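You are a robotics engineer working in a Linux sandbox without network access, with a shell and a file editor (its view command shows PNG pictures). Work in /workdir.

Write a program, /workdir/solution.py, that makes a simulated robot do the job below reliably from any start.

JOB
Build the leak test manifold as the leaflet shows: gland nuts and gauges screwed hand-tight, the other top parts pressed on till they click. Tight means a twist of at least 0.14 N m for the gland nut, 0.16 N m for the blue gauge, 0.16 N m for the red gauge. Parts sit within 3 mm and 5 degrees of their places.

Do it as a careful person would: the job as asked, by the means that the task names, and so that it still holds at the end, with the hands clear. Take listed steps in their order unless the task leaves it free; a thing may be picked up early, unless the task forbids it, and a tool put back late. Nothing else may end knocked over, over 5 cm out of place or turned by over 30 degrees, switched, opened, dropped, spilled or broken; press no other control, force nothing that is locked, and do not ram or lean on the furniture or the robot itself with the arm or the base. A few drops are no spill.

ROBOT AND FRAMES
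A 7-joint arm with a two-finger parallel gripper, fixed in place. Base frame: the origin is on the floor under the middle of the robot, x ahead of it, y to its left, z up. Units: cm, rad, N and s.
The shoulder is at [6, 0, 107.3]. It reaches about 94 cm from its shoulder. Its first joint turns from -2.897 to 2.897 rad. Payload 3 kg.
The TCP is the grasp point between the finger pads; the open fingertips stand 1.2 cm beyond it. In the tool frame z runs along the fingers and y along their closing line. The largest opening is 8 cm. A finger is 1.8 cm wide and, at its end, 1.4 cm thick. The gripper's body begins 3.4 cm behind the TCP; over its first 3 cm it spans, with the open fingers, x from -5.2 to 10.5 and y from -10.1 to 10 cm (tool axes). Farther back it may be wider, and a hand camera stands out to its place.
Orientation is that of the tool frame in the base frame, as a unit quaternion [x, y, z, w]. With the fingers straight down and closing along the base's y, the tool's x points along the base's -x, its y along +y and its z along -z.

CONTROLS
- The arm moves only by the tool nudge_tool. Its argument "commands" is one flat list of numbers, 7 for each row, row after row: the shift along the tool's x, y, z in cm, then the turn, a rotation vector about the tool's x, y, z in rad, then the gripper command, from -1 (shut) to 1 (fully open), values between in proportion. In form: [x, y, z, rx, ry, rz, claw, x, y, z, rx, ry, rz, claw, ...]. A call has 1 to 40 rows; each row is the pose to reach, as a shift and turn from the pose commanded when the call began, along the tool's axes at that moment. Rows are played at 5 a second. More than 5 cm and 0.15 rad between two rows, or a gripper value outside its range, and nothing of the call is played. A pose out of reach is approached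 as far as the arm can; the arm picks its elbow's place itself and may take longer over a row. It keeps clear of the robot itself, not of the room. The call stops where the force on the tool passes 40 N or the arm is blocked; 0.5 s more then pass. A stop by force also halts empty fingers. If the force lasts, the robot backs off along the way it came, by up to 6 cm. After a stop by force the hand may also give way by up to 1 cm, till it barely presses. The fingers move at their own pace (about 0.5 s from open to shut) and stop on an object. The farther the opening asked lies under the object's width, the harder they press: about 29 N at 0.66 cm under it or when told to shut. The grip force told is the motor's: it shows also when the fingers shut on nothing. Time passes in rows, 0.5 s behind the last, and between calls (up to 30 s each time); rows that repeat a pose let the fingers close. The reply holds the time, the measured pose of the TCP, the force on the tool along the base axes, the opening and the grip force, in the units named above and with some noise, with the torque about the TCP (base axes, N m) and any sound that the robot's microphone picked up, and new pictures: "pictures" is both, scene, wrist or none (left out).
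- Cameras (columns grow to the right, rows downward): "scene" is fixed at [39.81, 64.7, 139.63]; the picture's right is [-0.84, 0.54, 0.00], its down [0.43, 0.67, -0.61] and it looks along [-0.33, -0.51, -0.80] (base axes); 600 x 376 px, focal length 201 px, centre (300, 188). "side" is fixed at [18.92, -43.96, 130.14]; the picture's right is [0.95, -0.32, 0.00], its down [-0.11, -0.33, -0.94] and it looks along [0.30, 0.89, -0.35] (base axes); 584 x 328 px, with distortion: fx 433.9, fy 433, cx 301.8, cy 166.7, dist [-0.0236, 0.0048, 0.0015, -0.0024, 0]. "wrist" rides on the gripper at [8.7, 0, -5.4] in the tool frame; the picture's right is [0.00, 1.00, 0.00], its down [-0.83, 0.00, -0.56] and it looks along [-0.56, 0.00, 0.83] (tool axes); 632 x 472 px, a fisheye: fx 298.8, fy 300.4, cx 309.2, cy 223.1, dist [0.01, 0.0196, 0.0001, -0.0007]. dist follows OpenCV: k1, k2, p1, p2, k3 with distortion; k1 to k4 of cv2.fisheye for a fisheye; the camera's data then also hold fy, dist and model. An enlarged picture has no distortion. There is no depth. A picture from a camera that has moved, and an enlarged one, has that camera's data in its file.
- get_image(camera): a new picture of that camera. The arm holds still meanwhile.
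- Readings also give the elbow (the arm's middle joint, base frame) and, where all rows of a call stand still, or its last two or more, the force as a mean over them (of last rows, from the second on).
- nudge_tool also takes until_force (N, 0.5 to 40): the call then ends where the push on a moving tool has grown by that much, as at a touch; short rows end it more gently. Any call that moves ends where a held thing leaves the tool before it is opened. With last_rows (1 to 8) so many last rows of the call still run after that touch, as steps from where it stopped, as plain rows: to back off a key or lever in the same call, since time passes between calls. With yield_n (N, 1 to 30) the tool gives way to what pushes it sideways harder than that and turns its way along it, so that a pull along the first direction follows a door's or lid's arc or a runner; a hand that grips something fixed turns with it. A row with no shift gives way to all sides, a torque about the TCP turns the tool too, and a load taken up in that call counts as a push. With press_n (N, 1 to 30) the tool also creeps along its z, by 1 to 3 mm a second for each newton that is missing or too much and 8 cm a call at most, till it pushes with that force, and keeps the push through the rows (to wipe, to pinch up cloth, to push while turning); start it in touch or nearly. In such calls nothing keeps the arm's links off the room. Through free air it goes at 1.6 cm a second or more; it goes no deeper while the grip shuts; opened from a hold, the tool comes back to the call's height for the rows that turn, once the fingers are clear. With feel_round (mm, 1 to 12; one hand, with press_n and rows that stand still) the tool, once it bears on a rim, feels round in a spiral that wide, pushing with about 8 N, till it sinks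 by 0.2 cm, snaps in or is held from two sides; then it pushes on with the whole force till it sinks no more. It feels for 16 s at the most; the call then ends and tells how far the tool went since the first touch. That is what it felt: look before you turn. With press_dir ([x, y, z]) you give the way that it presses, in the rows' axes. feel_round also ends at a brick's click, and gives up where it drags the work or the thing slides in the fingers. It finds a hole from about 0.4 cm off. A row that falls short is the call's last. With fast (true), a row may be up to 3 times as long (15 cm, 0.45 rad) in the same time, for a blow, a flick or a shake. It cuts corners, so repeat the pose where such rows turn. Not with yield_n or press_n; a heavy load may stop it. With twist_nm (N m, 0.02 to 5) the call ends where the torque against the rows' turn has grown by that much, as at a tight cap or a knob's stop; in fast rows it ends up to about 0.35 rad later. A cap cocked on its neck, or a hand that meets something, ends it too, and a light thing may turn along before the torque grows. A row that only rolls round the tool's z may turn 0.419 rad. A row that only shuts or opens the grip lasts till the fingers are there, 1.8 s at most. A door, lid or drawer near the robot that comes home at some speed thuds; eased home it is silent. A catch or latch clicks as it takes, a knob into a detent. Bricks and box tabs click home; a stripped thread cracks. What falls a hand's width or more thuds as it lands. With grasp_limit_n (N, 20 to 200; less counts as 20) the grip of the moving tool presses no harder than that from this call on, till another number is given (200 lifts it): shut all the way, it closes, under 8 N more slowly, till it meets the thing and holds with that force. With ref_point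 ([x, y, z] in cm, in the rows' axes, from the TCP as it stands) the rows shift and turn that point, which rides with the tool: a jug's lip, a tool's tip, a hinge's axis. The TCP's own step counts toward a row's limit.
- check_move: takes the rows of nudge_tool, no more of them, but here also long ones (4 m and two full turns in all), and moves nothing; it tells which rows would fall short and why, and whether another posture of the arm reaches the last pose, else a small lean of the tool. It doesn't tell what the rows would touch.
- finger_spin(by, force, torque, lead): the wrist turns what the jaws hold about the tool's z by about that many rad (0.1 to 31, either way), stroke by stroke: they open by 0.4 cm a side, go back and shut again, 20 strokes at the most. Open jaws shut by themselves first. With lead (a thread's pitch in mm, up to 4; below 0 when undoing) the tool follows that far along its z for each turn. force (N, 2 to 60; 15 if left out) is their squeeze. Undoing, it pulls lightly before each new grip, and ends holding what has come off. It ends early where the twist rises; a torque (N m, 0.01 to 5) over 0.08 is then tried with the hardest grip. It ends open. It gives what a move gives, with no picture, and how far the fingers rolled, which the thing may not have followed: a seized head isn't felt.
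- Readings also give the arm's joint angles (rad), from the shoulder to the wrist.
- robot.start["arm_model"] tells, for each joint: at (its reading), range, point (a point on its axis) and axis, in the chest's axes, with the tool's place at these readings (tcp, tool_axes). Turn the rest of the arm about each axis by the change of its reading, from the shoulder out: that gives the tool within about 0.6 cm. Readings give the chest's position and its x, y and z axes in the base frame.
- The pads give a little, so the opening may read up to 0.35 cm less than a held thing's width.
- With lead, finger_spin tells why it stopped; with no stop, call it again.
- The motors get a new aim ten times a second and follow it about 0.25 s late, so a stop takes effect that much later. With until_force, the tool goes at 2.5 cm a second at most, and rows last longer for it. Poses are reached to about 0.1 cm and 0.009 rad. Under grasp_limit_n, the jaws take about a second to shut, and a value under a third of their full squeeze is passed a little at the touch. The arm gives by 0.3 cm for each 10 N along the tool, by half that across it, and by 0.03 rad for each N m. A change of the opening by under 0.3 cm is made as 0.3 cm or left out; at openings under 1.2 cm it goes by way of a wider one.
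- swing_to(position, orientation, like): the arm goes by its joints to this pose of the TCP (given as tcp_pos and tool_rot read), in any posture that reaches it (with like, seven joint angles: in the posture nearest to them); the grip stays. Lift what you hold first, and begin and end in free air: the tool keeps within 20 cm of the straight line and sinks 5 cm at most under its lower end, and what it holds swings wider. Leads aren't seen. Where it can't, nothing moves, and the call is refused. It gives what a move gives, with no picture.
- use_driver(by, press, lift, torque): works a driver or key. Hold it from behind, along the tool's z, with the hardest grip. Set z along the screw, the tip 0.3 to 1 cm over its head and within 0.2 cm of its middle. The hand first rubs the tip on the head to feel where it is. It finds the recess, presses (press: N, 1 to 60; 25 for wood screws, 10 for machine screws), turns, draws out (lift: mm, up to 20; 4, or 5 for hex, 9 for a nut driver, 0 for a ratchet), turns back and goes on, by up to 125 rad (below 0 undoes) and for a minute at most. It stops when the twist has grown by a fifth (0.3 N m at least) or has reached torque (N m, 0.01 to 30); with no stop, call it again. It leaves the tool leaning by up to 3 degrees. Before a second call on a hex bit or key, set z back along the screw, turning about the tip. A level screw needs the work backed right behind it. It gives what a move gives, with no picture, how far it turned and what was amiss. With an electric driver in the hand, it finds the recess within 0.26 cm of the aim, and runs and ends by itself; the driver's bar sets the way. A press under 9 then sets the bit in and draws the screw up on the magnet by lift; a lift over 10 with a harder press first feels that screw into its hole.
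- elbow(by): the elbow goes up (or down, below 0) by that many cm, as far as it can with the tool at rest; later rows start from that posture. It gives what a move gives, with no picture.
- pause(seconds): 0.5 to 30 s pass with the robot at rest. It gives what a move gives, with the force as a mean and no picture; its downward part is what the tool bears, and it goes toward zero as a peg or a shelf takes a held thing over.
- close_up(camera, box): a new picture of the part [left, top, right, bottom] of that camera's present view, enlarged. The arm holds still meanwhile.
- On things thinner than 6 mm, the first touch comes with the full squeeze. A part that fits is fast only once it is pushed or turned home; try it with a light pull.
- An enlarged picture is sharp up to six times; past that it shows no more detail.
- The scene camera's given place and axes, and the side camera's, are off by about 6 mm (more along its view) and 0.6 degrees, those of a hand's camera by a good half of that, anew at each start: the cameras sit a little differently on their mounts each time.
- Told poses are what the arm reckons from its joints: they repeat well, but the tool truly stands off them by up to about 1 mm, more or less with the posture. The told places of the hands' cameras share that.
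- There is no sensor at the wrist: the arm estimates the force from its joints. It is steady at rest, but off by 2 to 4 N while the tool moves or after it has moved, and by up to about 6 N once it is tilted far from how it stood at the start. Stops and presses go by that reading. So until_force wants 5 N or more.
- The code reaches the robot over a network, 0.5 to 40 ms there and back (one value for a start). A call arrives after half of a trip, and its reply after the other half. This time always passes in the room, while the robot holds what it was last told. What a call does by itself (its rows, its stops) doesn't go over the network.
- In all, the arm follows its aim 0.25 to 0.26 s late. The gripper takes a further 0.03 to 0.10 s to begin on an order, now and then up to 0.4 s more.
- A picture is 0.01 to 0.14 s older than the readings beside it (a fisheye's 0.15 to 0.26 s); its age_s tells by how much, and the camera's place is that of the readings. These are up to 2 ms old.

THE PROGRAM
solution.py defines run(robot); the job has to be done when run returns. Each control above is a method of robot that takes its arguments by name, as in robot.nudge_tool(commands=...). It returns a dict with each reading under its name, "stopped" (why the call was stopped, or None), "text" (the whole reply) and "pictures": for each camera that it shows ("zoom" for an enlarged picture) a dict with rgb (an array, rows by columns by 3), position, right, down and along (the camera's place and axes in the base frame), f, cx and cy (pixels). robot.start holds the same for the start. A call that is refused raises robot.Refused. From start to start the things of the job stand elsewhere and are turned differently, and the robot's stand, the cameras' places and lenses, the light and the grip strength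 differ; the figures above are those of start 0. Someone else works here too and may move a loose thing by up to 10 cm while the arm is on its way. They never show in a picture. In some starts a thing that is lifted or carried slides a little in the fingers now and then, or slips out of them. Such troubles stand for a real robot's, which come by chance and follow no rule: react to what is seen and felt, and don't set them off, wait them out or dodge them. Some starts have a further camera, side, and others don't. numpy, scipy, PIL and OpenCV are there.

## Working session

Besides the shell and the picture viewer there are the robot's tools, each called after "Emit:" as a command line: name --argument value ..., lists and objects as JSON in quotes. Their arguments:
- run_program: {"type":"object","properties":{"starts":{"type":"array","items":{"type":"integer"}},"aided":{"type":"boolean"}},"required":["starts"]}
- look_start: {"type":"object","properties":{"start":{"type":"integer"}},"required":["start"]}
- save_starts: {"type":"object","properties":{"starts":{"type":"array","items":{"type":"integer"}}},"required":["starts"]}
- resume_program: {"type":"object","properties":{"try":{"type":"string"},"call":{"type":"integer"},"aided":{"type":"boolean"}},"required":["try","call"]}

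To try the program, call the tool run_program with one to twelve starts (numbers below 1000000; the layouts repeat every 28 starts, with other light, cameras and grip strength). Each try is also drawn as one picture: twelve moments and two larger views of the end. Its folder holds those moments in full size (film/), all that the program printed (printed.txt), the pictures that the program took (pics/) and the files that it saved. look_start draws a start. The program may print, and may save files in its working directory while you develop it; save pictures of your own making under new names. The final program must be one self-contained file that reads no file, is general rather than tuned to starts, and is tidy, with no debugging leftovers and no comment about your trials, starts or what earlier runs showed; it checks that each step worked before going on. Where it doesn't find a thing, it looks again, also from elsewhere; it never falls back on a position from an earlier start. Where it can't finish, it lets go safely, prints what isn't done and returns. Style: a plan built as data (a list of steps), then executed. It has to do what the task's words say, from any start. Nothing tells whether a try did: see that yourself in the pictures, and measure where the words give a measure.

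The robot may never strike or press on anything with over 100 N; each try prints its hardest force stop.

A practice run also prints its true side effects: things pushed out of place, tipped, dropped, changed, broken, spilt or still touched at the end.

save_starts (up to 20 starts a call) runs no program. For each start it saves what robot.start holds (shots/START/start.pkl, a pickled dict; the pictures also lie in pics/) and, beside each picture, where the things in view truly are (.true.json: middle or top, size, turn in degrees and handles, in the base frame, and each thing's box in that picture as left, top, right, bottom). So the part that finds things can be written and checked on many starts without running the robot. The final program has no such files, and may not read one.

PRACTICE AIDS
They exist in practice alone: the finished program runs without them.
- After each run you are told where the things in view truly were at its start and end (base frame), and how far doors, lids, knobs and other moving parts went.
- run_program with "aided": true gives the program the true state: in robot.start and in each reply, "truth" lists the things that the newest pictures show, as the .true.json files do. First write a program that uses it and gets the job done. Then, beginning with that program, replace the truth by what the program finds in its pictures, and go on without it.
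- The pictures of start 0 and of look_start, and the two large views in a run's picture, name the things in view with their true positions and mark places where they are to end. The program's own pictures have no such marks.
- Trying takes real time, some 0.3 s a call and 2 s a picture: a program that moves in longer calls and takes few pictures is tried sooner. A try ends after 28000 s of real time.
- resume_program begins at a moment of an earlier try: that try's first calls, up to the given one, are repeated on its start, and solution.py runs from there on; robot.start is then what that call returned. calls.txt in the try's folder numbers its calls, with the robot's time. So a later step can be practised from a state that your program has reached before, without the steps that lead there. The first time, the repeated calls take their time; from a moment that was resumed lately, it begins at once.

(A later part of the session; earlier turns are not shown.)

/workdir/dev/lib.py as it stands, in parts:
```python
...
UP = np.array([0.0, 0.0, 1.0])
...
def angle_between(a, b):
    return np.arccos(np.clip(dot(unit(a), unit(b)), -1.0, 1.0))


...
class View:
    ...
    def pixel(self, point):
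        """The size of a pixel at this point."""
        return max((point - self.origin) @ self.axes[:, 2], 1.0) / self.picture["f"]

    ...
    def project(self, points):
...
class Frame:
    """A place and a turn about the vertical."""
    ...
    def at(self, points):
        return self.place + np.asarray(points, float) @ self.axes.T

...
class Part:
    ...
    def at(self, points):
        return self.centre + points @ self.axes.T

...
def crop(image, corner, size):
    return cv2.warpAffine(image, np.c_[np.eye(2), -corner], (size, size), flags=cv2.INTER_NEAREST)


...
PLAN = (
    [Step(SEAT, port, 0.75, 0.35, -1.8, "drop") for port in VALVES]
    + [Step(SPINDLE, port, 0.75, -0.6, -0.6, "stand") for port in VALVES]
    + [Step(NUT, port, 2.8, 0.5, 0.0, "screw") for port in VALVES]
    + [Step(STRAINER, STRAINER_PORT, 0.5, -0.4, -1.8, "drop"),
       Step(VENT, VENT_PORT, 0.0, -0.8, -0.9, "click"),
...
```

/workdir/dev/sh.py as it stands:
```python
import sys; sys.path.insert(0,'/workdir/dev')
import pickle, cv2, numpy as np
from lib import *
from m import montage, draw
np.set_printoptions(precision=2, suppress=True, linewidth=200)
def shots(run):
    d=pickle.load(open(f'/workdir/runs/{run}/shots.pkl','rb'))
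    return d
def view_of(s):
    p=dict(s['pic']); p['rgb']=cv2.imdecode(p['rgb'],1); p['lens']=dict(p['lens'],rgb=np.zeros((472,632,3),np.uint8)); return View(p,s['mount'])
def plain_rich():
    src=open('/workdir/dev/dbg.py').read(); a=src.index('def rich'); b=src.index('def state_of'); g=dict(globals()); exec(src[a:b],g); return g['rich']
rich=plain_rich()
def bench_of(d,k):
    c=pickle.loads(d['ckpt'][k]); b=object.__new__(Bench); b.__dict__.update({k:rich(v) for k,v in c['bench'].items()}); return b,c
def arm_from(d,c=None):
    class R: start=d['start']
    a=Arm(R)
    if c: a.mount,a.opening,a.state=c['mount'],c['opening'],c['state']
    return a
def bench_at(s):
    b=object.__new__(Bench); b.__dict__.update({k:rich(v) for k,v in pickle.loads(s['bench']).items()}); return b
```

Emit:
run_program --starts '[5,7,8,9,10,11,12,13]' --aided true

```text
start 5: the program ran to its end; ended at 1377 s after 545 calls; force stops 0; side effects: none; picture: runs/026_start5/film.png
truly, at the start (base frame, cm): valve seat middle [63.5, 55.5, 84.8], turned 149.0 degrees; valve spindle middle [42.9, 16.9, 85.9], turned 24.0 degrees; valve seat middle [57.3, 56.5, 84.8], turned 3.0 degrees; valve spindle middle [50.9, 3.8, 84.6], turned 166.0 degrees; valve spindle middle [48.8, 34.6, 85.9], turned -135.0 degrees; gauze strainer middle [68.8, 45.5, 85.3], turned 47.0 degrees; gland nut middle [46.7, 62.2, 84.9], turned 76.0 degrees; gland nut middle [45.0, 42.0, 84.9], turned -35.0 degrees; gland nut middle [40.0, 55.4, 84.9], turned 32.0 degrees; sight ring middle [51.0, 55.8, 84.9], turned -94.0 degrees; safety vent middle [38.9, 40.1, 84.9], turned -66.0 degrees; blue gauge middle [44.3, 8.2, 86.4], turned 16.0 degrees; red gauge middle [54.2, 12.5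, 87.1], turned -90.0 degrees; blue coupler middle [45.9, 55.4, 85.4], turned 100.0 degrees; red coupler middle [59.4, 66.5, 85.5], turned -139.0 degrees; blue handwheel middle [42.2, 47.5, 85.2], turned 83.0 degrees
truly, at the end (base frame, cm): valve seat middle [56.7, 46.0, 87.4], turned 134.0 degrees; valve spindle middle [56.7, 46.0, 89.7], turned -145.0 degrees; valve seat middle [56.7, 28.0, 87.4], turned 12.0 degrees; valve spindle middle [56.7, 28.0, 89.7], turned -75.0 degrees; valve spindle middle [56.7, 37.0, 89.7], turned -135.0 degrees; gauze strainer middle [68.8, 45.5, 85.3], turned 47.0 degrees; gland nut middle [56.7, 46.1, 90.1], turned -117.0 degrees; gland nut middle [46.7, 40.1, 84.9], turned -45.0 degrees; gland nut middle [42.0, 34.1, 84.9], turned 31.0 degrees; sight ring middle [51.0, 55.8, 84.9], turned -94.0 degrees; safety vent middle [38.9, 40.1, 84.9], turned -66.0 degrees; blue gauge middle [44.3, 8.2, 86.4], turned 16.0 degrees; red gauge middle [54.2, 12.5, 87.1], turned -90.0 degrees; blue coupler middle [43.8, 61.5, 85.4], turned 17.0 degrees; red coupler middle [59.4, 66.5, 85.5], turned -139.0 degrees; blue handwheel middle [42.2, 47.5, 85.2], turned 83.0 degrees
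Setback: the gland nut has slipped out
Setback: the gland nut isn't in place
Setback: the gland nut doesn't go in
Setback: the gland nut doesn't go in
Setback: the gland nut doesn't go in
Setback: something is in the way
Setback: the gland nut doesn't go in
Setback: the gland nut has slipped out
Setback: the gland nut doesn't go in
Setback: the gland nut doesn't go in
Not done, as there were too many setbacks: gland nut, gland nut, gland nut, gauze strainer, safety vent, sight ring, blue gauge, red gauge, blue coupler, red coupler, blue handwheel, yellow handwheel, red handwheel

start 7: the program ran to its end; ended at 1318 s after 590 calls; force stops 0; side effects: none; picture: runs/026_start7/film.png
truly, at the start (base frame, cm): valve seat middle [13.4, 60.3, 84.8], turned 77.0 degrees; valve spindle middle [19.8, 46.4, 85.9], turned -176.0 degrees; valve seat middle [13.3, 55.2, 84.8], turned -101.0 degrees; valve spindle middle [22.8, 38.9, 85.9], turned -145.0 degrees; valve seat middle [26.6, 38.2, 84.8], turned 25.0 degrees; valve spindle middle [24.0, 45.4, 85.9], turned -75.0 degrees; gauze strainer middle [32.5, 49.4, 85.3], turned -177.0 degrees; gland nut middle [15.2, 45.9, 84.9], turned -146.0 degrees; gland nut middle [9.6, 48.5, 84.9], turned 101.0 degrees; gland nut middle [7.6, 64.7, 84.9], turned 142.0 degrees; sight ring middle [3.4, 47.6, 84.9], turned -173.0 degrees; safety vent middle [49.3, 55.0, 85.0], turned 179.0 degrees; blue gauge middle [42.1, 42.6, 86.4], turned -3.0 degrees; red gauge middle [52.1, 37.5, 86.4], turned -67.0 degrees; blue coupler middle [26.3, 51.2, 85.4], turned -37.0 degrees; red coupler middle [32.4, 67.6, 85.5], turned 159.0 degrees
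truly, at the end (base frame, cm): valve seat middle [32.9, 56.7, 87.4], turned 73.0 degrees; valve spindle middle [24.0, 56.7, 89.7], turned -174.0 degrees; valve seat middle [42.0, 56.7, 87.4], turned -113.0 degrees; valve spindle middle [33.0, 56.7, 89.7], turned -149.0 degrees; valve seat middle [24.0, 56.7, 87.4], turned 14.0 degrees; valve spindle middle [42.0, 56.7, 89.7], turned -75.0 degrees; gauze strainer middle [32.9, 62.3, 87.9], turned -175.0 degrees; gland nut middle [33.0, 56.7, 89.3], turned -149.0 degrees; gland nut middle [42.0, 56.7, 89.3], turned 105.0 degrees; gland nut middle [24.0, 56.7, 89.3], turned 152.0 degrees; sight ring middle [33.0, 62.3, 89.3], turned -176.0 degrees; safety vent middle [37.5, 56.7, 89.6], turned 102.0 degrees; blue gauge middle [27.2, 62.3, 89.9], turned 5.0 degrees; red gauge middle [38.8, 62.3, 89.9], turned -44.0 degrees; blue coupler middle [21.7, 62.3, 90.9], turned -101.0 degrees; red coupler middle [44.3, 62.3, 90.9], turned -26.0 degrees
Setback: the blue coupler has slipped out
Setback: the red coupler has slipped out
The manifold is built.

start 8: the program ran to its end; ended at 1450 s after 687 calls; force stops 0; side effects: none; picture: runs/026_start8/film.png
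truly, at the start (base frame, cm): valve seat middle [43.9, 56.5, 84.8], turned 152.0 degrees; valve spindle middle [50.9, 26.8, 85.9], turned -24.0 degrees; valve seat middle [45.8, 48.4, 84.8], turned -145.0 degrees; valve spindle middle [52.5, 8.8, 84.6], turned -33.0 degrees; valve seat middle [41.8, 67.6, 84.8], turned -43.0 degrees; valve spindle middle [66.3, 27.6, 85.9], turned 59.0 degrees; gauze strainer middle [50.9, 47.9, 85.3], turned -86.0 degrees; gland nut middle [56.8, 67.2, 84.9], turned -25.0 degrees; gland nut middle [38.1, 31.4, 84.9], turned -24.0 degrees; gland nut middle [41.3, 18.7, 84.9], turned -16.0 degrees; sight ring middle [48.2, 70.0, 84.9], turned 20.0 degrees; blue gauge middle [71.5, 19.8, 86.6], turned -91.0 degrees; red gauge middle [62.2, 22.7, 86.0], turned -169.0 degrees; blue coupler middle [36.9, 54.2, 85.4], turned -165.0 degrees; red coupler middle [48.6, 40.8, 85.5], turned -158.0 degrees; blue handwheel middle [38.1, 43.0, 85.2], turned 159.0 degrees
truly, at the end (base frame, cm): valve seat middle [56.7, 51.0, 87.4], turned 147.0 degrees; valve spindle middle [56.7, 51.0, 89.7], turned -22.0 degrees; valve seat middle [56.7, 42.0, 87.4], turned -145.0 degrees; valve spindle middle [56.7, 33.0, 89.7], turned 151.0 degrees; valve seat middle [56.7, 33.0, 87.4], turned -48.0 degrees; valve spindle middle [56.7, 42.0, 89.7], turned 56.0 degrees; gauze strainer middle [62.3, 42.0, 87.9], turned -86.0 degrees; gland nut middle [56.7, 42.0, 89.3], turned -60.0 degrees; gland nut middle [56.7, 51.0, 89.3], turned -30.0 degrees; gland nut middle [56.7, 33.0, 89.3], turned -16.0 degrees; sight ring middle [62.3, 42.0, 89.3], turned 15.0 degrees; safety vent middle [56.7, 37.5, 89.6], turned 105.0 degrees; blue gauge middle [62.3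, 47.8, 89.9], turned -21.0 degrees; red gauge middle [62.3, 36.2, 89.9], turned 159.0 degrees; blue coupler middle [62.3, 53.3, 90.9], turned 55.0 degrees; red coupler middle [62.3, 30.7, 90.9], turned 44.0 degrees
Setback: the sight ring has slipped out
The manifold is built.

start 9: the program ran to its end; ended at 1348 s after 593 calls; force stops 2, the hardest at 40 N; side effects: none; picture: runs/026_start9/film.png
truly, at the start (base frame, cm): valve seat middle [8.0, 50.1, 84.8], turned 81.0 degrees; valve spindle middle [-2.5, 62.5, 85.9], turned -25.0 degrees; valve seat middle [0.2, 53.4, 84.8], turned -29.0 degrees; valve spindle middle [25.3, 31.8, 85.9], turned -76.0 degrees; valve seat middle [16.6, 48.2, 84.8], turned -44.0 degrees; valve spindle middle [19.6, 51.8, 85.9], turned 88.0 degrees; gauze strainer middle [-8.0, 63.4, 85.3], turned 13.0 degrees; gland nut middle [4.0, 66.7, 84.9], turned -75.0 degrees; gland nut middle [21.5, 73.0, 84.9], turned 72.0 degrees; gland nut middle [-3.7, 75.9, 84.9], turned 130.0 degrees; sight ring middle [-4.4, 68.0, 84.9], turned -41.0 degrees; safety vent middle [26.3, 70.0, 84.9], turned 160.0 degrees; blue gauge middle [34.9, 55.6, 86.4], turned -52.0 degrees; red gauge middle [44.5, 44.5, 86.6], turned 46.0 degrees; blue coupler middle [3.6, 75.3, 85.4], turned 66.0 degrees; red coupler middle [3.6, 58.6, 85.5], turned -79.0 degrees
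truly, at the end (base frame, cm): valve seat middle [11.1, 69.1, 87.4], turned 134.0 degrees; valve spindle middle [17.5, 62.7, 89.7], turned -23.0 degrees; valve seat middle [17.5, 62.7, 87.4], turned -22.0 degrees; valve spindle middle [11.1, 69.1, 89.7], turned -61.0 degrees; valve seat middle [23.8, 56.4, 87.4], turned -41.0 degrees; valve spindle middle [23.8, 56.4, 89.7], turned 82.0 degrees; gauze strainer middle [21.5, 66.7, 87.9], turned 16.0 degrees; gland nut middle [17.5, 62.7, 89.3], turned -75.0 degrees; gland nut middle [23.8, 56.4, 89.3], turned 70.0 degrees; gland nut middle [11.1, 69.1, 89.3], turned 134.0 degrees; sight ring middle [21.4, 66.7, 89.3], turned -40.0 degrees; safety vent middle [20.6, 59.5, 89.6], turned 76.0 degrees; blue gauge middle [17.3, 70.8, 89.9], turned -47.0 degrees; red gauge middle [25.5, 62.6, 89.9], turned 105.0 degrees; blue coupler middle [13.4, 74.7, 90.9], turned -168.0 degrees; red coupler middle [29.4, 58.7, 90.9], turned 120.0 degrees
Setback: the red gauge doesn't go in
The manifold is built.

start 10: the program ran to its end; ended at 435 s after 198 calls; force stops 2, the hardest at 92 N; side effects: none; picture: runs/026_start10/film.png
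truly, at the start (base frame, cm): valve seat middle [18.4, 47.3, 84.8], turned -109.0 degrees; valve spindle middle [39.8, 40.0, 85.9], turned -56.0 degrees; valve seat middle [16.0, 66.3, 84.8], turned -138.0 degrees; valve spindle middle [13.2, 45.4, 85.9], turned -116.0 degrees; valve seat middle [5.2, 57.9, 84.8], turned 93.0 degrees; valve spindle middle [59.2, 36.2, 84.6], turned 45.0 degrees; gauze strainer middle [-0.8, 65.1, 85.3], turned -63.0 degrees; gland nut middle [3.3, 61.7, 84.9], turned -140.0 degrees; gland nut middle [18.3, 70.5, 84.9], turned -129.0 degrees; gland nut middle [14.0, 54.8, 84.9], turned -30.0 degrees; sight ring middle [35.9, 58.9, 84.9], turned 136.0 degrees; safety vent middle [46.6, 43.8, 84.9], turned 169.0 degrees; blue gauge middle [47.1, 29.7, 86.4], turned -27.0 degrees; red gauge middle [33.6, 22.5, 86.4], turned 80.0 degrees; blue coupler middle [1.7, 51.1, 85.4], turned 120.0 degrees; red coupler middle [14.0, 78.5, 85.5], turned -108.0 degrees
truly, at the end (base frame, cm): valve seat middle [21.7, 58.5, 87.4], turned -114.0 degrees; valve spindle middle [39.8, 40.0, 85.9], turned -56.0 degrees; valve seat middle [28.1, 52.1, 88.6], turned -139.0 degrees; valve spindle middle [13.2, 45.4, 85.9], turned -116.0 degrees; valve seat middle [28.1, 52.1, 87.4], turned 92.0 degrees; valve spindle middle [59.2, 36.2, 84.6], turned 45.0 degrees; gauze strainer middle [-0.8, 65.1, 85.3], turned -63.0 degrees; gland nut middle [3.3, 61.7, 84.9], turned -140.0 degrees; gland nut middle [18.3, 70.5, 84.9], turned -129.0 degrees; gland nut middle [14.0, 54.8, 84.9], turned -30.0 degrees; sight ring middle [35.9, 58.9, 84.9], turned 136.0 degrees; safety vent middle [46.6, 43.8, 84.9], turned 169.0 degrees; blue gauge middle [47.1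, 29.7, 86.4], turned -27.0 degrees; red gauge middle [33.6, 22.5, 86.4], turned 80.0 degrees; blue coupler middle [1.7, 51.1, 85.4], turned 120.0 degrees; red coupler middle [14.0, 78.5, 85.5], turned -108.0 degrees
Setback: the valve seat doesn't go in
Setback: the valve seat has slipped out
Setback: the valve seat isn't where it was
Setback: the valve seat isn't in place
Setback: the valve seat isn't where it was
Not done, as no valve seat is to be seen: valve seat, valve spindle, valve spindle, valve spindle, gland nut, gland nut, gland nut, gauze strainer, safety vent, sight ring, blue gauge, red gauge, blue coupler, red coupler, blue handwheel, yellow handwheel, red handwheel

start 11: the program ran to its end; ended at 1356 s after 625 calls; force stops 0; side effects: none; picture: runs/026_start11/film.png
truly, at the start (base frame, cm): valve seat middle [17.1, 42.9, 84.8], turned 71.0 degrees; valve spindle middle [23.4, 34.4, 85.9], turned -34.0 degrees; valve seat middle [67.2, 52.6, 84.8], turned 50.0 degrees; valve spindle middle [38.2, 33.3, 85.9], turned 15.0 degrees; valve seat middle [62.7, 52.6, 84.8], turned 134.0 degrees; valve spindle middle [45.7, 43.5, 85.9], turned -41.0 degrees; gauze strainer middle [28.7, 23.3, 85.3], turned -118.0 degrees; gland nut middle [20.5, 38.5, 84.9], turned -101.0 degrees; gland nut middle [30.3, 34.6, 84.9], turned -122.0 degrees; gland nut middle [29.6, 16.9, 84.9], turned 1.0 degrees; sight ring middle [25.9, 27.0, 84.9], turned -127.0 degrees; safety vent middle [68.6, 57.6, 84.9], turned 132.0 degrees; blue gauge middle [51.0, 62.3, 86.4], turned -96.0 degrees; red gauge middle [56.9, 48.0, 86.4], turned -98.0 degrees; blue coupler middle [39.2, 22.3, 85.4], turned -10.0 degrees; red coupler middle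 [35.1, 28.0, 85.5], turned -7.0 degrees
truly, at the end (base frame, cm): valve seat middle [46.2, 55.7, 87.4], turned 69.0 degrees; valve spindle middle [39.8, 49.3, 89.7], turned -34.0 degrees; valve seat middle [33.4, 42.9, 87.4], turned 80.0 degrees; valve spindle middle [46.2, 55.6, 89.7], turned 14.0 degrees; valve seat middle [39.8, 49.3, 87.4], turned 136.0 degrees; valve spindle middle [33.5, 43.0, 89.7], turned -44.0 degrees; gauze strainer middle [35.9, 53.3, 87.9], turned -119.0 degrees; gland nut middle [39.8, 49.3, 89.3], turned -104.0 degrees; gland nut middle [33.4, 42.9, 89.3], turned -121.0 degrees; gland nut middle [46.2, 55.6, 89.3], turned 0.0 degrees; sight ring middle [35.9, 53.2, 89.3], turned -127.0 degrees; safety vent middle [43.0, 52.5, 89.6], turned -149.0 degrees; blue gauge middle [31.7, 49.1, 89.9], turned -90.0 degrees; red gauge middle [40.0, 57.3, 89.9], turned -93.0 degrees; blue coupler middle [27.9, 45.3, 90.9], turned -51.0 degrees; red coupler middle [43.8, 61.2, 90.9], turned -75.0 degrees
The manifold is built.

start 12: the program ran to its end; ended at 779 s after 317 calls; force stops 0; side effects: none; picture: runs/026_start12/film.png
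truly, at the start (base frame, cm): valve seat middle [55.5, -9.4, 84.8], turned 12.0 degrees; valve spindle middle [81.3, -3.3, 85.9], turned -97.0 degrees; valve seat middle [62.9, -33.9, 84.8], turned 3.0 degrees; valve spindle middle [58.4, -18.5, 85.9], turned 99.0 degrees; valve seat middle [48.9, -20.4, 84.8], turned 145.0 degrees; valve spindle middle [51.7, -18.1, 85.9], turned -22.0 degrees; gauze strainer middle [78.2, 11.2, 85.3], turned -158.0 degrees; gland nut middle [64.9, -6.4, 84.9], turned -164.0 degrees; gland nut middle [92.6, -9.0, 84.9], turned 82.0 degrees; gland nut middle [76.5, 3.5, 84.9], turned -141.0 degrees; sight ring middle [72.3, -1.4, 84.9], turned 93.0 degrees; safety vent middle [57.9, -23.3, 84.9], turned -42.0 degrees; blue gauge middle [55.6, -38.0, 87.1], turned -135.0 degrees; red gauge middle [52.4, -26.4, 86.4], turned 126.0 degrees; blue coupler middle [74.0, 8.0, 85.4], turned -152.0 degrees; red coupler middle [88.2, -3.4, 85.5], turned -67.0 degrees
truly, at the end (base frame, cm): valve seat middle [69.8, -17.4, 87.4], turned 11.0 degrees; valve spindle middle [69.8, -17.5, 89.7], turned -96.0 degrees; valve seat middle [76.2, -11.1, 87.4], turned 34.0 degrees; valve spindle middle [76.2, -11.1, 89.7], turned 99.0 degrees; valve seat middle [63.5, -23.8, 87.4], turned 145.0 degrees; valve spindle middle [63.4, -23.9, 89.7], turned -23.0 degrees; gauze strainer middle [73.7, -21.4, 87.9], turned -155.0 degrees; gland nut middle [63.4, -23.8, 89.3], turned -164.0 degrees; gland nut middle [76.2, -11.1, 89.3], turned 149.0 degrees; gland nut middle [69.8, -17.5, 89.3], turned -150.0 degrees; sight ring middle [72.3, -1.4, 84.9], turned 93.0 degrees; safety vent middle [57.9, -23.3, 84.9], turned -42.0 degrees; blue gauge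 middle [55.6, -38.0, 87.1], turned -135.0 degrees; red gauge middle [52.4, -26.4, 86.4], turned 126.0 degrees; blue coupler middle [74.0, 8.0, 85.4], turned -152.0 degrees; red coupler middle [88.2, -3.4, 85.5], turned -67.0 degrees
Setback: no way to get at the safety vent
Setback: no way to get at the safety vent
Setback: no way to get at the safety vent
Setback: no way to get at the safety vent
Setback: no way to get at the safety vent
Setback: no way to get at the safety vent
Setback: no way to get at the safety vent
Setback: no way to get at the safety vent
Setback: no way to get at the safety vent
Setback: no way to get at the safety vent
Not done, as there were too many setbacks: safety vent, sight ring, blue gauge, red gauge, blue coupler, red coupler, blue handwheel, yellow handwheel, red handwheel

start 13: the program ran to its end; ended at 1331 s after 569 calls; force stops 0; side effects: none; picture: runs/026_start13/film.png
truly, at the start (base frame, cm): valve seat middle [47.2, 46.4, 84.8], turned 169.0 degrees; valve spindle middle [48.5, 40.4, 85.9], turned 87.0 degrees; valve seat middle [65.7, 50.3, 84.8], turned 84.0 degrees; valve spindle middle [54.1, 49.1, 85.9], turned -57.0 degrees; valve seat middle [40.7, 26.0, 84.8], turned -69.0 degrees; valve spindle middle [46.0, 33.9, 85.9], turned -61.0 degrees; gauze strainer middle [50.0, 51.7, 85.3], turned 28.0 degrees; gland nut middle [67.6, 43.2, 84.9], turned 9.0 degrees; gland nut middle [40.4, 59.4, 84.9], turned -67.0 degrees; gland nut middle [43.2, 13.3, 84.9], turned 105.0 degrees; sight ring middle [39.3, 45.3, 84.9], turned 102.0 degrees; safety vent middle [66.7, 15.6, 84.9], turned 127.0 degrees; blue gauge middle [50.9, 0.6, 85.9], turned 16.0 degrees; red gauge middle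 [59.7, 15.6, 86.4], turned 34.0 degrees; blue coupler middle [61.7, 55.4, 85.4], turned 53.0 degrees; red coupler middle [52.3, 60.2, 85.5], turned -43.0 degrees
truly, at the end (base frame, cm): valve seat middle [56.7, 41.0, 87.4], turned 167.0 degrees; valve spindle middle [56.7, 23.0, 89.7], turned 84.0 degrees; valve seat middle [56.7, 23.0, 87.4], turned 103.0 degrees; valve spindle middle [56.7, 32.0, 89.7], turned -53.0 degrees; valve seat middle [56.7, 32.0, 87.4], turned -68.0 degrees; valve spindle middle [56.7, 41.0, 89.7], turned -60.0 degrees; gauze strainer middle [62.3, 32.0, 87.9], turned 29.0 degrees; gland nut middle [56.7, 32.0, 89.3], turned 1.0 degrees; gland nut middle [56.7, 41.0, 89.3], turned -58.0 degrees; gland nut middle [56.7, 23.0, 89.3], turned 75.0 degrees; sight ring middle [62.3, 32.0, 89.3], turned 102.0 degrees; safety vent middle [56.7, 27.5, 89.6], turned 32.0 degrees; blue gauge middle [62.3, 37.8, 89.9], turned 90.0 degrees; red gauge middle [62.3, 26.2, 89.9], turned 56.0 degrees; blue coupler middle [62.3, 43.3, 90.9], turned -71.0 degrees; red coupler middle [62.3, 20.7, 90.9], turned 112.0 degrees
The manifold is built.
```

```bash
cd /workdir && cut -c1-230 runs/026_start10/log.txt | head -120
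```

```text
match 0.63 [0.8 0.1 0. ]
match 0.18 [ 2.9 -2.4  1.2]
bearings [ 0.09  0.02  0.   -0.    0.    0.01] [30.05 54.08 88.6 ] 5.497 19 [('sight ring', '[0.8 7.5] z84.90 tilt 179 q0.29'), ('valve spindle', '[33.9  8. ] z84.65 tilt 98 q0.20')] lacking [('valve spindle', 1), ('gland nut', 1)
== 0 valve seat call 20 clock 24.6 real 86
  inspect valve seat [ -3.5 -13.1] z84.81 tilt 0 q0.70 moved 0.1  err [-0.13  0.01  0.01] tilt 0
  pick pitch 0 lean 0 cost 1.9 w 1.40 held [0.  0.  1.1] 
     #25 nudge until_f=10.0 [18.28, 47.35, 85.92] F [2.3, 0.7, -0.4] w 2.6  
     #27 nudge [18.28, 47.29, 85.88] F [2.4, -0.3, -0.7] w 1.32  
  insert
     #31 nudge until_f=10.0 [21.67, 58.51, 91.43] F [2.5, 0.3, -0.4] w 1.32  
     #35 nudge until_f=7.0 [21.67, 58.52, 90.86] F [0.8, 3.3, 0.1] w 1.32 row 7: TOUCH 
     #36 nudge press_n=8 feel_ro=3.5 [21.62, 58.45, 90.63] F [1.7, 1.5, 0.4] w 1.32 row 3: it sank and bears again, or is held from two sides {'the tool went ': [-0.08, -0.04, 0.01]}
     #37 nudge until_f=7.0 [21.63, 58.46, 90.62] F [1.7, 2.4, -0.1] w 1.32  
     #39 nudge [21.63, 58.46, 90.62] F [1.9, 1.4, 0.1] w 0.0  
  warmth 0.086
== 1 valve seat call 43 clock 76.5 real 134
  inspect valve seat [-20.3 -15.1] z84.81 tilt 0 q0.65 moved 0.1  err [-0.16 -0.13  0.01] tilt 0
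  pick pitch 0 lean 0 cost 1.9 w 1.40 held [0.  0.  1.1] 
     #47 nudge until_f=10.0 [5.11, 57.81, 85.92] F [0.9, 1.2, 1.8] w 2.6  
     #51 nudge [5.09, 57.72, 85.83] F [1.4, 0.2, 2.0] w 1.27  
  insert
     #55 nudge until_f=10.0 [28.01, 52.08, 91.42] F [0.4, 1.9, -1.2] w 1.27  
     #58 nudge until_f=7.0 [28.07, 52.04, 90.65] F [2.1, 1.4, 1.2] w 1.27  
     #60 nudge [28.04, 52.05, 90.51] F [-0.6, 0.8, -0.7] w 2.04  
     #61 nudge press_n=8 feel_ro=3.5 [27.95, 52.0, 90.42] F [3.3, 8.9, 7.9] w 2.04  {'the tool went ': [-0.1, -0.04, -0.09]}
     #62 nudge until_f=7.0 [28.06, 51.93, 90.51] F [6.3, 10.8, 4.9] w 2.04  
     #64 nudge [28.06, 51.93, 90.51] F [1.5, 1.1, 0.7] w 2.04  
     #65 nudge press_n=8 feel_ro=3.5 [27.99, 51.92, 90.4] F [3.0, 2.6, 8.9] w 2.04  {'the tool went ': [-0.07, -0.01, -0.08]}
     #66 nudge until_f=7.0 [28.07, 51.9, 90.46] F [3.3, 6.5, 5.1] w 2.04  
     #68 nudge [28.07, 51.9, 90.46] F [1.1, 0.7, 0.6] w 2.04  
     #69 nudge press_n=12 feel_ro=3.5 [28.19, 51.95, 90.36] F [2.1, 1.0, 5.8] w 2.04  {'the tool went ': [0.12, 0.05, -0.09]}
     #70 nudge until_f=7.0 [28.14, 52.0, 90.32] F [0.7, 3.9, -0.1] w 2.04 row 3: TOUCH 
     #72 nudge [28.15, 52.0, 90.31] F [0.2, 2.1, 0.3] w 2.04  
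     #73 nudge press_n=16 feel_ro=3.5 [28.17, 52.07, 90.26] F [3.4, 8.1, 3.7] w 2.03  {'the tool went ': [0.05, 0.08, -0.06]}
     #74 nudge until_f=7.0 [28.12, 52.02, 90.25] F [-0.1, 0.0, -0.6] w 2.04 row 3: TOUCH 
     #76 nudge [28.12, 52.02, 90.25] F [1.4, 0.3, 0.0] w 2.04  
  !! the valve seat doesn't go in
  recover
     #77 nudge [28.19, 51.95, 91.22] F [3.5, 2.0, 1.1] w 0.0 row 2: the force on the tool passed its limit at 67 N (the readings are from after the stop) 
  !! the valve seat has slipped out
  recover
     #78 nudge [28.16, 51.91, 90.68] F [0.3, -1.8, 2.1] w 0.0 row 1: the force on the tool passed its limit at 92 N (the readings are from after the stop) 
  scan [ 0.2 -2.8] 13.0 0.15 [('valve seat', 1), ('valve spindle', 1), ('gland nut', 1), ('gauze strainer', -1)] []
  scan [ 0.2 -2.8] 7.0 0.15 [('valve seat', 1), ('valve spindle', 1), ('gland nut', 1), ('gauze strainer', -1)] []
  scan [0. 0.] 6.5 0.15 [('valve seat', 1), ('valve spindle', 1), ('gland nut', 1), ('gauze strainer', -1)] []
  scan [-9.  0.] 6.5 0.15 [('valve seat', 1), ('valve spindle', 1), ('gland nut', 1), ('gauze strainer', -1)] []
  scan [ 9. -0.] 6.5 0.15 [('valve spindle', 1), ('gland nut', 1), ('gauze strainer', -1)] [('valve seat', '[9.9 3.1] z89.30 tilt 87 q0.31', 'err [11.13 -2.89  1.9 ] tilt 0')]
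  inspect valve seat None at [9.9 3.1] z89.30 tilt 87 q0.11  None
  !! the valve seat isn't where it was
  recover
  scan [ 0.2 -2.8] 13.0 0.15 [('valve seat', 1), ('valve spindle', 1), ('gland nut', 1), ('gauze strainer', -1)] []
  scan [ 0.2 -2.8] 7.0 0.15 [('valve seat', 1), ('valve spindle', 1), ('gland nut', 1), ('gauze strainer', -1)] []
  scan [0. 0.] 6.5 0.15 [('valve seat', 1), ('valve spindle', 1), ('gland nut', 1), ('gauze strainer', -1)] []
  scan [-9.  0.] 6.5 0.15 [('valve seat', 1), ('valve spindle', 1), ('gland nut', 1), ('gauze strainer', -1)] []
  scan [ 9. -0.] 6.5 0.15 [('valve seat', 1), ('valve spindle', 1), ('gland nut', 1), ('gauze strainer', -1)] []
  warmth -0.011
  inspect valve seat [-18.6  -1.4] z84.80 tilt 0 q0.69 moved 0.1  err [-0.09 -0.    0.  ] tilt 0
  pick pitch 0 lean 0 cost 2.2 w 1.40 held [0.  0.  1.1] 
     #107 nudge until_f=10.0 [15.93, 66.27, 85.92] F [0.1, -0.2, 0.0] w 2.6  
     #108 nudge [15.93, 66.27, 85.92] F [0.0, -0.3, 0.1] w 1.25  
  insert
     #112 nudge until_f=10.0 [28.04, 52.07, 91.49] F [1.9, 1.4, -1.1] w 1.25  
     #116 nudge until_f=7.0 [28.06, 52.13, 90.67] F [2.0, 1.5, 3.1] w 1.25  
     #118 nudge [28.06, 52.13, 90.67] F [2.5, 1.6, 1.7] w 0.0  
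  warmth 0.030
  !! the valve seat isn't in place
  recover
  scan [-0.  -2.8] 13.0 0.15 [('valve seat', 2), ('valve spindle', 1)] []
  scan [-0.  -2.8] 7.0 0.15 [('valve seat', 2), ('valve spindle', 1)] []
  scan [0. 0.] 6.5 0.15 [('valve seat', 2), ('valve spindle', 1)] []
  scan [-9.  0.] 6.5 0.15 [('valve seat', 2), ('valve spindle', 1)] []
  scan [ 9. -0.] 6.5 0.15 [('valve seat', 1), ('valve spindle', 1)] [('valve seat', '[12.4  1.5] z89.30 tilt 88 q0.34', 'err [11.79 -5.75  0.7 ] tilt 0')]
  warmth 0.088
== 2 valve seat call 135 clock 326.1 real 446
  inspect valve seat None at [12.4  1.5] z89.30 tilt 88 q0.34  None
  !! the valve seat isn't where it was
  recover
  inspect valve spindle [33.2  8. ] z84.66 tilt 97 q0.42 moved 0.7  err [-0.04  0.06  0.06] tilt 98
  scan [ -0. -13.] 13.0 0.0 [('valve seat', 1)] []
  scan [-0.  5.] 13.0 0.0 [('valve seat', 1)] []
  scan [ 22. -13.] 13.0 0.0 [('valve seat', 1)] []
  scan [22.  5.] 13.0 0.0 [('valve spindle', 1)] []
  inspect valve seat None at [32.8  8. ] z84.70 tilt 90 q0.12  None
  scan [32.8  8. ] [('valve seat', 1)] []
  scan [-22. -13.] 13.0 0.0 [('valve seat', 1), ('gauze strainer', 1)] []
     #157 elbow by=10 [13.87, 69.14, 111.89] F [1.6, 0.9, 0.1] w 0.0  {'out of reach, ': 'row 1'}
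  scan [-22.   5.] 13.0 0.0 [('valve seat', 1), ('gauze strainer', 1)] []
  scan [-26. -18.] 8.0 0.3 [('valve seat', 1)] []
  scan [-13. -18.] 8.0 0.3 [('valve seat', 1)] []
  scan [ -0. -18.] 8.0 0.3 [('valve seat', 1)] []
  scan [ 13. -18.] 8.0 0.3 [('valve seat', 1)] []
  scan [ 26. -18.] 8.0 0.3 [('valve seat', 1)] []
  scan [-26.  -7.] 8.0 0.3 [('valve seat', 1)] []
  scan [-13.  -7.] 8.0 0.3 [('valve seat', 1)] []
  scan [-0. -7.] 8.0 0.3 [('valve seat', 1)] []
  scan [13. -7.] 8.0 0.3 [('valve seat', 1)] []
  scan [26. -7.] 8.0 0.3 [('valve seat', 1)] []
  scan [-26.   8.] 8.0 0.3 [('valve seat', 1)] []
  scan [-13.   8.] 8.0 0.3 [('valve seat', 1)] []
  scan [-0.  8.] 8.0 0.3 [('valve seat', 1)] []
  scan [13.  8.] 8.0 0.3 [('valve seat', 1)] []
  scan [26.  8.] 8.0 0.3 [('valve seat', 1)] []
  scan [ 42. -13.] 13.0 0.3 [('valve seat', 1)] []
  scan [42.  5.] 13.0 0.3 [('valve seat', 1)] []
  scan [-42. -13.] 13.0 0.3 [('valve seat', 1)] []
  scan [-42.   5.] 13.0 0.3 [('valve seat', 1)] []
  !!!! no valve seat is to be seen
end real 579
```

```bash
cd /workdir && sed -n '/== 6 /,$p' runs/026_start5/log.txt | cut -c1-220 | head -60; echo; grep -B12 -A14 "doesn't go in" runs/026_start9/log.txt | cut -c1-220
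```

```text
== 6 gland nut call 225 clock 379.9 real 478
  inspect gland nut [-25.1 -12.9] z84.88 tilt 1 q0.69 moved 0.1  err [-0.08 -0.18 -0.02] tilt 0
  pick pitch 0 lean 0 cost 0.7 w 2.90 held [0.  0.  0.8] 
     #229 elbow by=10 [46.55, 62.02, 89.2] F [0.7, 0.9, 0.4] w 4.08  {'out of reach, ': 'row 1'}
     #230 nudge until_f=10.0 [46.6, 62.05, 85.64] F [1.3, 2.1, 1.0] w 4.08  
     #234 nudge [46.59, 62.05, 85.64] F [-0.3, -0.1, -0.4] w 2.56  
  insert
     #236 nudge [46.59, 62.06, 92.22] F [0.2, 1.3, -0.4] w 0.0 row 3: the held thing left the tool 
  !! the gland nut has slipped out
  recover
  scan [-25.1 -12.9] 13.0 0.15 [] []
  inspect gland nut [-27.7 -10. ] z84.89 tilt 1 q0.29 moved 0.1  
  pick pitch 0 lean 0 cost 1.1 w 2.90 held [0.  0.  0.8] 
     #248 nudge until_f=10.0 [49.56, 64.77, 85.67] F [0.2, 0.3, 1.1] w 4.08  
     #252 nudge [49.51, 64.64, 85.67] F [0.7, 0.7, -0.2] w 2.56  
  insert
     #256 nudge until_f=10.0 [56.64, 45.93, 93.23] F [1.3, 1.4, -0.6] w 2.56  
     #260 nudge until_f=7.0 [56.64, 45.82, 92.67] F [1.3, 0.7, 0.5] w 2.56 row 7: TOUCH 
     #261 nudge press_n=8 feel_ro=3.5 [56.67, 45.48, 90.85] F [0.9, 2.0, 0.1] w 2.56 row 3: it sank and bears again, or is held from two sides {'the tool went ': [-0.04, -0.23, 0.0]}
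     #262 nudge until_f=7.0 [56.71, 45.51, 90.85] F [0.4, 2.0, -0.5] w 2.56 row 4: TOUCH 
  screw
     #265 finge by=25.0 lead=1.5 torque=0.25 [56.64, 45.95, 90.85] F [1.4, 0.6, -0.6] w 4.08  {'fingers rolled': 18.5, 'strokes': 7}
     #266 finge by=11.5 lead=1.5 torque=0.25 [56.68, 45.85, 90.88] F [-0.5, 1.9, -1.0] w 4.08  {'fingers rolled': 11.502, 'strokes': 5}
     #267 finge by=-25.0 lead=-1.5 torque=0.5 [56.67, 45.9, 91.43] F [1.3, 2.2, -1.6] w 2.56 it has come off its thread and is still held {'fingers rolled': -4.887, 'strokes': 2}
  !! the gland nut isn't in place
  recover
  scan [-8.5 -2.8] 13.0 0.15 [('gland nut', 1), ('blue coupler', 1)] []
  scan [-8.5 -2.8] 7.0 0.15 [('gland nut', 1), ('blue coupler', 1)] []
  scan [0. 0.] 6.5 0.15 [('gland nut', 1), ('blue coupler', 1)] []
  scan [-9. -0.] 6.5 0.15 [('gland nut', 1), ('blue coupler', 1)] []
  scan [9. 0.] 6.5 0.15 [('gland nut', 1), ('blue coupler', 1)] []
  inspect gland nut [-18.3 -19.5] z84.89 tilt 0 q0.78 moved 0.0  
  pick pitch 0 lean 0 cost 0.7 w 2.90 held [0.  0.  0.8] 
     #284 nudge until_f=10.0 [40.04, 55.27, 85.67] F [-0.3, 1.4, 0.7] w 4.08  
     #285 nudge [40.04, 55.26, 85.67] F [-0.4, 1.5, 0.9] w 2.56  
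  insert
     #289 nudge until_f=10.0 [56.59, 46.01, 93.32] F [0.5, 1.8, 0.1] w 2.56  
     #291 nudge until_f=7.0 [56.7, 45.96, 92.28] F [-0.6, 2.4, 1.1] w 2.56 row 12: TOUCH 
     #292 nudge press_n=8 feel_ro=3.5 [56.85, 45.79, 92.19] F [-0.2, 2.3, 7.2] w 2.52  {'the tool went ': [0.16, -0.18, -0.09]}
     #293 nudge until_f=7.0 [56.85, 45.8, 92.19] F [0.2, 2.2, 1.8] w 2.52 row 4: TOUCH 
     #294 nudge press_n=8 feel_ro=3.5 [56.82, 45.48, 92.14] F [0.1, 2.4, 5.6] w 2.56  {'the tool went ': [0.05, -0.24, -0.02]}
     #295 nudge until_f=7.0 [56.83, 45.5, 92.15] F [0.9, 0.8, 1.5] w 2.56 row 3: TOUCH 
     #296 nudge press_n=12 feel_ro=3.5 [56.92, 45.25, 92.17] F [0.4, 3.7, 7.0] w 2.56  {'the tool went ': [0.12, -0.2, -0.02]}
     #297 nudge until_f=7.0 [56.93, 45.23, 92.17] F [-0.6, 1.6, 0.3] w 2.56 row 4: TOUCH 
     #298 nudge press_n=16 feel_ro=3.5 [56.91, 45.49, 92.12] F [-2.7, 1.7, 8.6] w 2.56  {'the tool went ': [0.05, 0.32, -0.01]}
     #299 nudge until_f=7.0 [56.99, 45.41, 92.13] F [-1.2, 1.6, 1.3] w 2.56 row 4: TOUCH 
  !! the gland nut doesn't go in
  recover
  put_aside
  set_down
     #303 nudge until_f=10.0 [42.0, 21.07, 86.33] F [0.6, 3.0, 0.9] w 2.56  
     #307 nudge until_f=7.0 [41.94, 20.99, 85.57] F [-0.3, 1.0, 1.7] w 2.56 row 8: TOUCH 
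  scan [-8.5 -2.8] 13.0 0.15 [('gland nut', 1), ('blue coupler', 1)] []
  scan [-8.5 -2.8] 7.0 0.15 [('gland nut', 1), ('blue coupler', 1)] []
  scan [0. 0.] 6.5 0.15 [('gland nut', 1), ('blue coupler', 1)] []
  scan [-9. -0.] 6.5 0.15 [('gland nut', 1), ('blue coupler', 1)] []
  scan [9. 0.] 6.5 0.15 [('gland nut', 1), ('blue coupler', 1)] []
  inspect gland nut [ 15.9 -17.4] z84.75 tilt 0 q0.66 moved 0.1  err [-0.1  -0.11 -0.15] tilt 0
  pick pitch 0 lean 0 cost 0.7 w 2.90 held [0.  0.  0.8] 
     #324 nudge until_f=10.0 [41.95, 21.09, 85.56] F [0.1, 2.5, 1.2] w 4.08  

     #383 nudge [-4.4, 65.13, 88.28] F [0.2, -2.8, -0.6] w 5.11  
  insert
     #388 nudge until_f=10.0 [25.37, 62.62, 93.12] F [-1.0, -1.1, -2.8] w 5.09  
     #391 nudge until_f=7.0 [25.46, 62.6, 92.58] F [0.5, -2.4, -0.5] w 5.09 row 6: TOUCH 
     #392 nudge press_n=8 feel_ro=3.5 [25.46, 62.6, 92.55] F [3.8, -2.0, 4.6] w 5.09  {'the tool went ': [0.0, 0.01, -0.03]}
     #393 nudge until_f=7.0 [25.46, 62.6, 92.55] F [1.8, -2.1, 0.3] w 5.09 row 4: TOUCH 
     #394 nudge press_n=8 feel_ro=3.5 [25.46, 62.6, 92.55] F [0.9, -1.4, -0.8] w 5.09 row 3: it sank and bears again, or is held from two sides {'the tool went ': [0.0, 0.0, 0.0]}
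     #395 nudge until_f=7.0 [25.46, 62.6, 92.55] F [0.7, -1.5, 0.3] w 5.09 row 4: TOUCH 
     #396 nudge press_n=12 feel_ro=3.5 [25.46, 62.6, 92.55] F [-0.2, 0.2, -2.6] w 5.09 row 3: it sank and bears again, or is held from two sides {'the tool went ': [0.0, 0.0, 0.0]}
     #397 nudge until_f=7.0 [25.46, 62.6, 92.55] F [-0.7, -1.5, 0.1] w 5.09 row 4: TOUCH 
     #398 nudge press_n=16 feel_ro=3.5 [25.48, 62.6, 92.5] F [-15.0, -0.6, 4.1] w 5.09  {'the tool went ': [0.01, 0.01, -0.03]}
     #399 nudge until_f=7.0 [25.48, 62.6, 92.49] F [-0.8, -2.0, -0.9] w 5.09 row 4: TOUCH 
  !! the red gauge doesn't go in
  recover
  put_aside
  set_down
     #403 nudge until_f=10.0 [-4.34, 65.12, 88.88] F [0.3, -2.9, -2.6] w 5.09  
     #404 nudge until_f=7.0 [-4.34, 65.12, 88.7] F [1.9, -1.6, 0.5] w 5.09 row 5: TOUCH 
  inspect red gauge [-17.1 -16.4] z86.37 tilt 0 q0.77 moved 0.4  err [ 0.01 -0.   -0.03] tilt 0
  pick pitch 0 lean 0 cost 0.1 w 5.20 held [0.   0.   1.92] 
     #410 nudge until_f=10.0 [-4.27, 65.18, 88.19] F [0.4, -1.6, -0.3] w 6.29  
     #413 nudge [-4.27, 65.18, 88.29] F [0.1, -1.3, -0.9] w 5.11  
  insert
     #418 nudge until_f=10.0 [25.47, 62.6, 93.1] F [0.6, -1.3, -1.8] w 5.11  
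     #419 nudge until_f=7.0 [25.52, 62.59, 92.24] F [0.8, -1.3, -1.1] w 5.11 row 10: TOUCH 
  screw
     #424 finge by=25.0 lead=1.5 torque=0.25 [25.52, 62.57, 92.42] F [-0.8, -0.8, 0.5] w 6.53 the twist at the wrist rose to the torque asked for {'fingers rolled': 18.692, 'strokes': 8}
```

```bash
cd /workdir && grep -h warmth runs/026_*/log.txt | tr '\n' ' ' ; echo; cat dev/m.py | head -40; cat > dev/t40.py <<'EOF'
from sh import *
ims=[]
for s in (10,5,7,11):
    d=shots(f'026_start{s}')
    for x in d['shots']:
        if 'warmth' in x['by'] and x['step']<3 and (s==10 or x['step']<2):
            v=view_of(x); F=Frame(*d['manifold']); c=F.at(PLAN[x['step']].port)
            print(s,x['step'],x['call'],'slant %.2f'%angle_between(v.origin-c,UP),'dist %.1f'%np.linalg.norm(v.origin-c))
            p=v.project(c).astype(int); r=int(2.6/v.pixel(c)); ims.append(cv2.resize(crop(v.rgb,p-r,2*r),(300,300)))
ims+= [np.zeros_like(ims[0])]*(-len(ims)%5)
cv2.imwrite('/workdir/pics/m.png',np.vstack([np.hstack(ims[i:i+5]) for i in range(0,len(ims),5)])[...,::-1])
EOF
rm -f pics/m.png; cd dev && python3 t40.py
```

```text
  warmth 0.086   warmth -0.011   warmth 0.030   warmth 0.088   warmth 0.067   warmth 0.079   warmth 0.081   warmth 0.574   warmth 0.095   warmth 0.096   warmth 0.103   warmth 0.565   warmth 0.085   warmth 0.076   warmth 0.082   warmth 0.658   warmth 0.098   warmth 0.086   warmth 0.093   warmth 0.079   warmth 0.080   warmth 0.072   warmth 0.479   warmth 0.089   warmth 0.078   warmth 0.075   warmth 0.518   warmth 0.086   warmth 0.098   warmth 0.086   warmth 0.609 
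import cv2,numpy as np
def montage(ims,cols,size,path='/workdir/pics/m.png'):
    if isinstance(size,int): size=(size,size)
    ims=[cv2.resize(np.ascontiguousarray(i[...,::-1] if i.ndim==3 else np.dstack([i]*3)),size,interpolation=cv2.INTER_AREA) for i in ims]
    ims+=[ims[0]*0]*(-len(ims)%cols)
    cv2.imwrite(path,np.vstack([np.hstack(ims[k:k+cols]) for k in range(0,len(ims),cols)]))
import pickle,glob,re
def dataset():
    out={}
    for f in sorted(glob.glob('/workdir/runs/01[5-7]_start*/data.pkl')): out[int(re.search(r'start(\d+)',f).group(1))]=f
    return dict(sorted(out.items()))
def load(s): return pickle.load(open(dataset()[s],'rb'))
def draw(view,points,im=None,col=(0,255,0),r=1.):
    im=np.ascontiguousarray(view.rgb.copy()) if im is None else im
    for u in view.project(np.reshape(points,(-1,3))):
        if np.abs(u).max()<3000: cv2.circle(im,tuple((u*16).round().astype(int).tolist()),int(16*r),col,-1,cv2.LINE_AA,4)
    return im
def arm_of(s):
    import lib
    class R: start=pickle.load(open(f'/workdir/shots/{s}/start.pkl','rb'))
    return lib.Arm(R)
def tool_of(a,pic):
    R=np.array([pic[k] for k in ('right','down','along')]).T@a.camera_axes.T
    return np.array(pic['position'])-R@a.camera_at,R
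10 0 42 slant 0.00 dist 17.0
10 1 103 slant 0.01 dist 17.0
10 1 121 slant 0.01 dist 17.0
10 1 134 slant 0.01 dist 16.9
5 0 57 slant 0.03 dist 16.5
5 1 78 slant 0.03 dist 16.5
7 0 42 slant 0.01 dist 16.7
7 1 64 slant 0.02 dist 16.6
11 0 59 slant 0.02 dist 16.9
11 1 78 slant 0.02 dist 16.9
```

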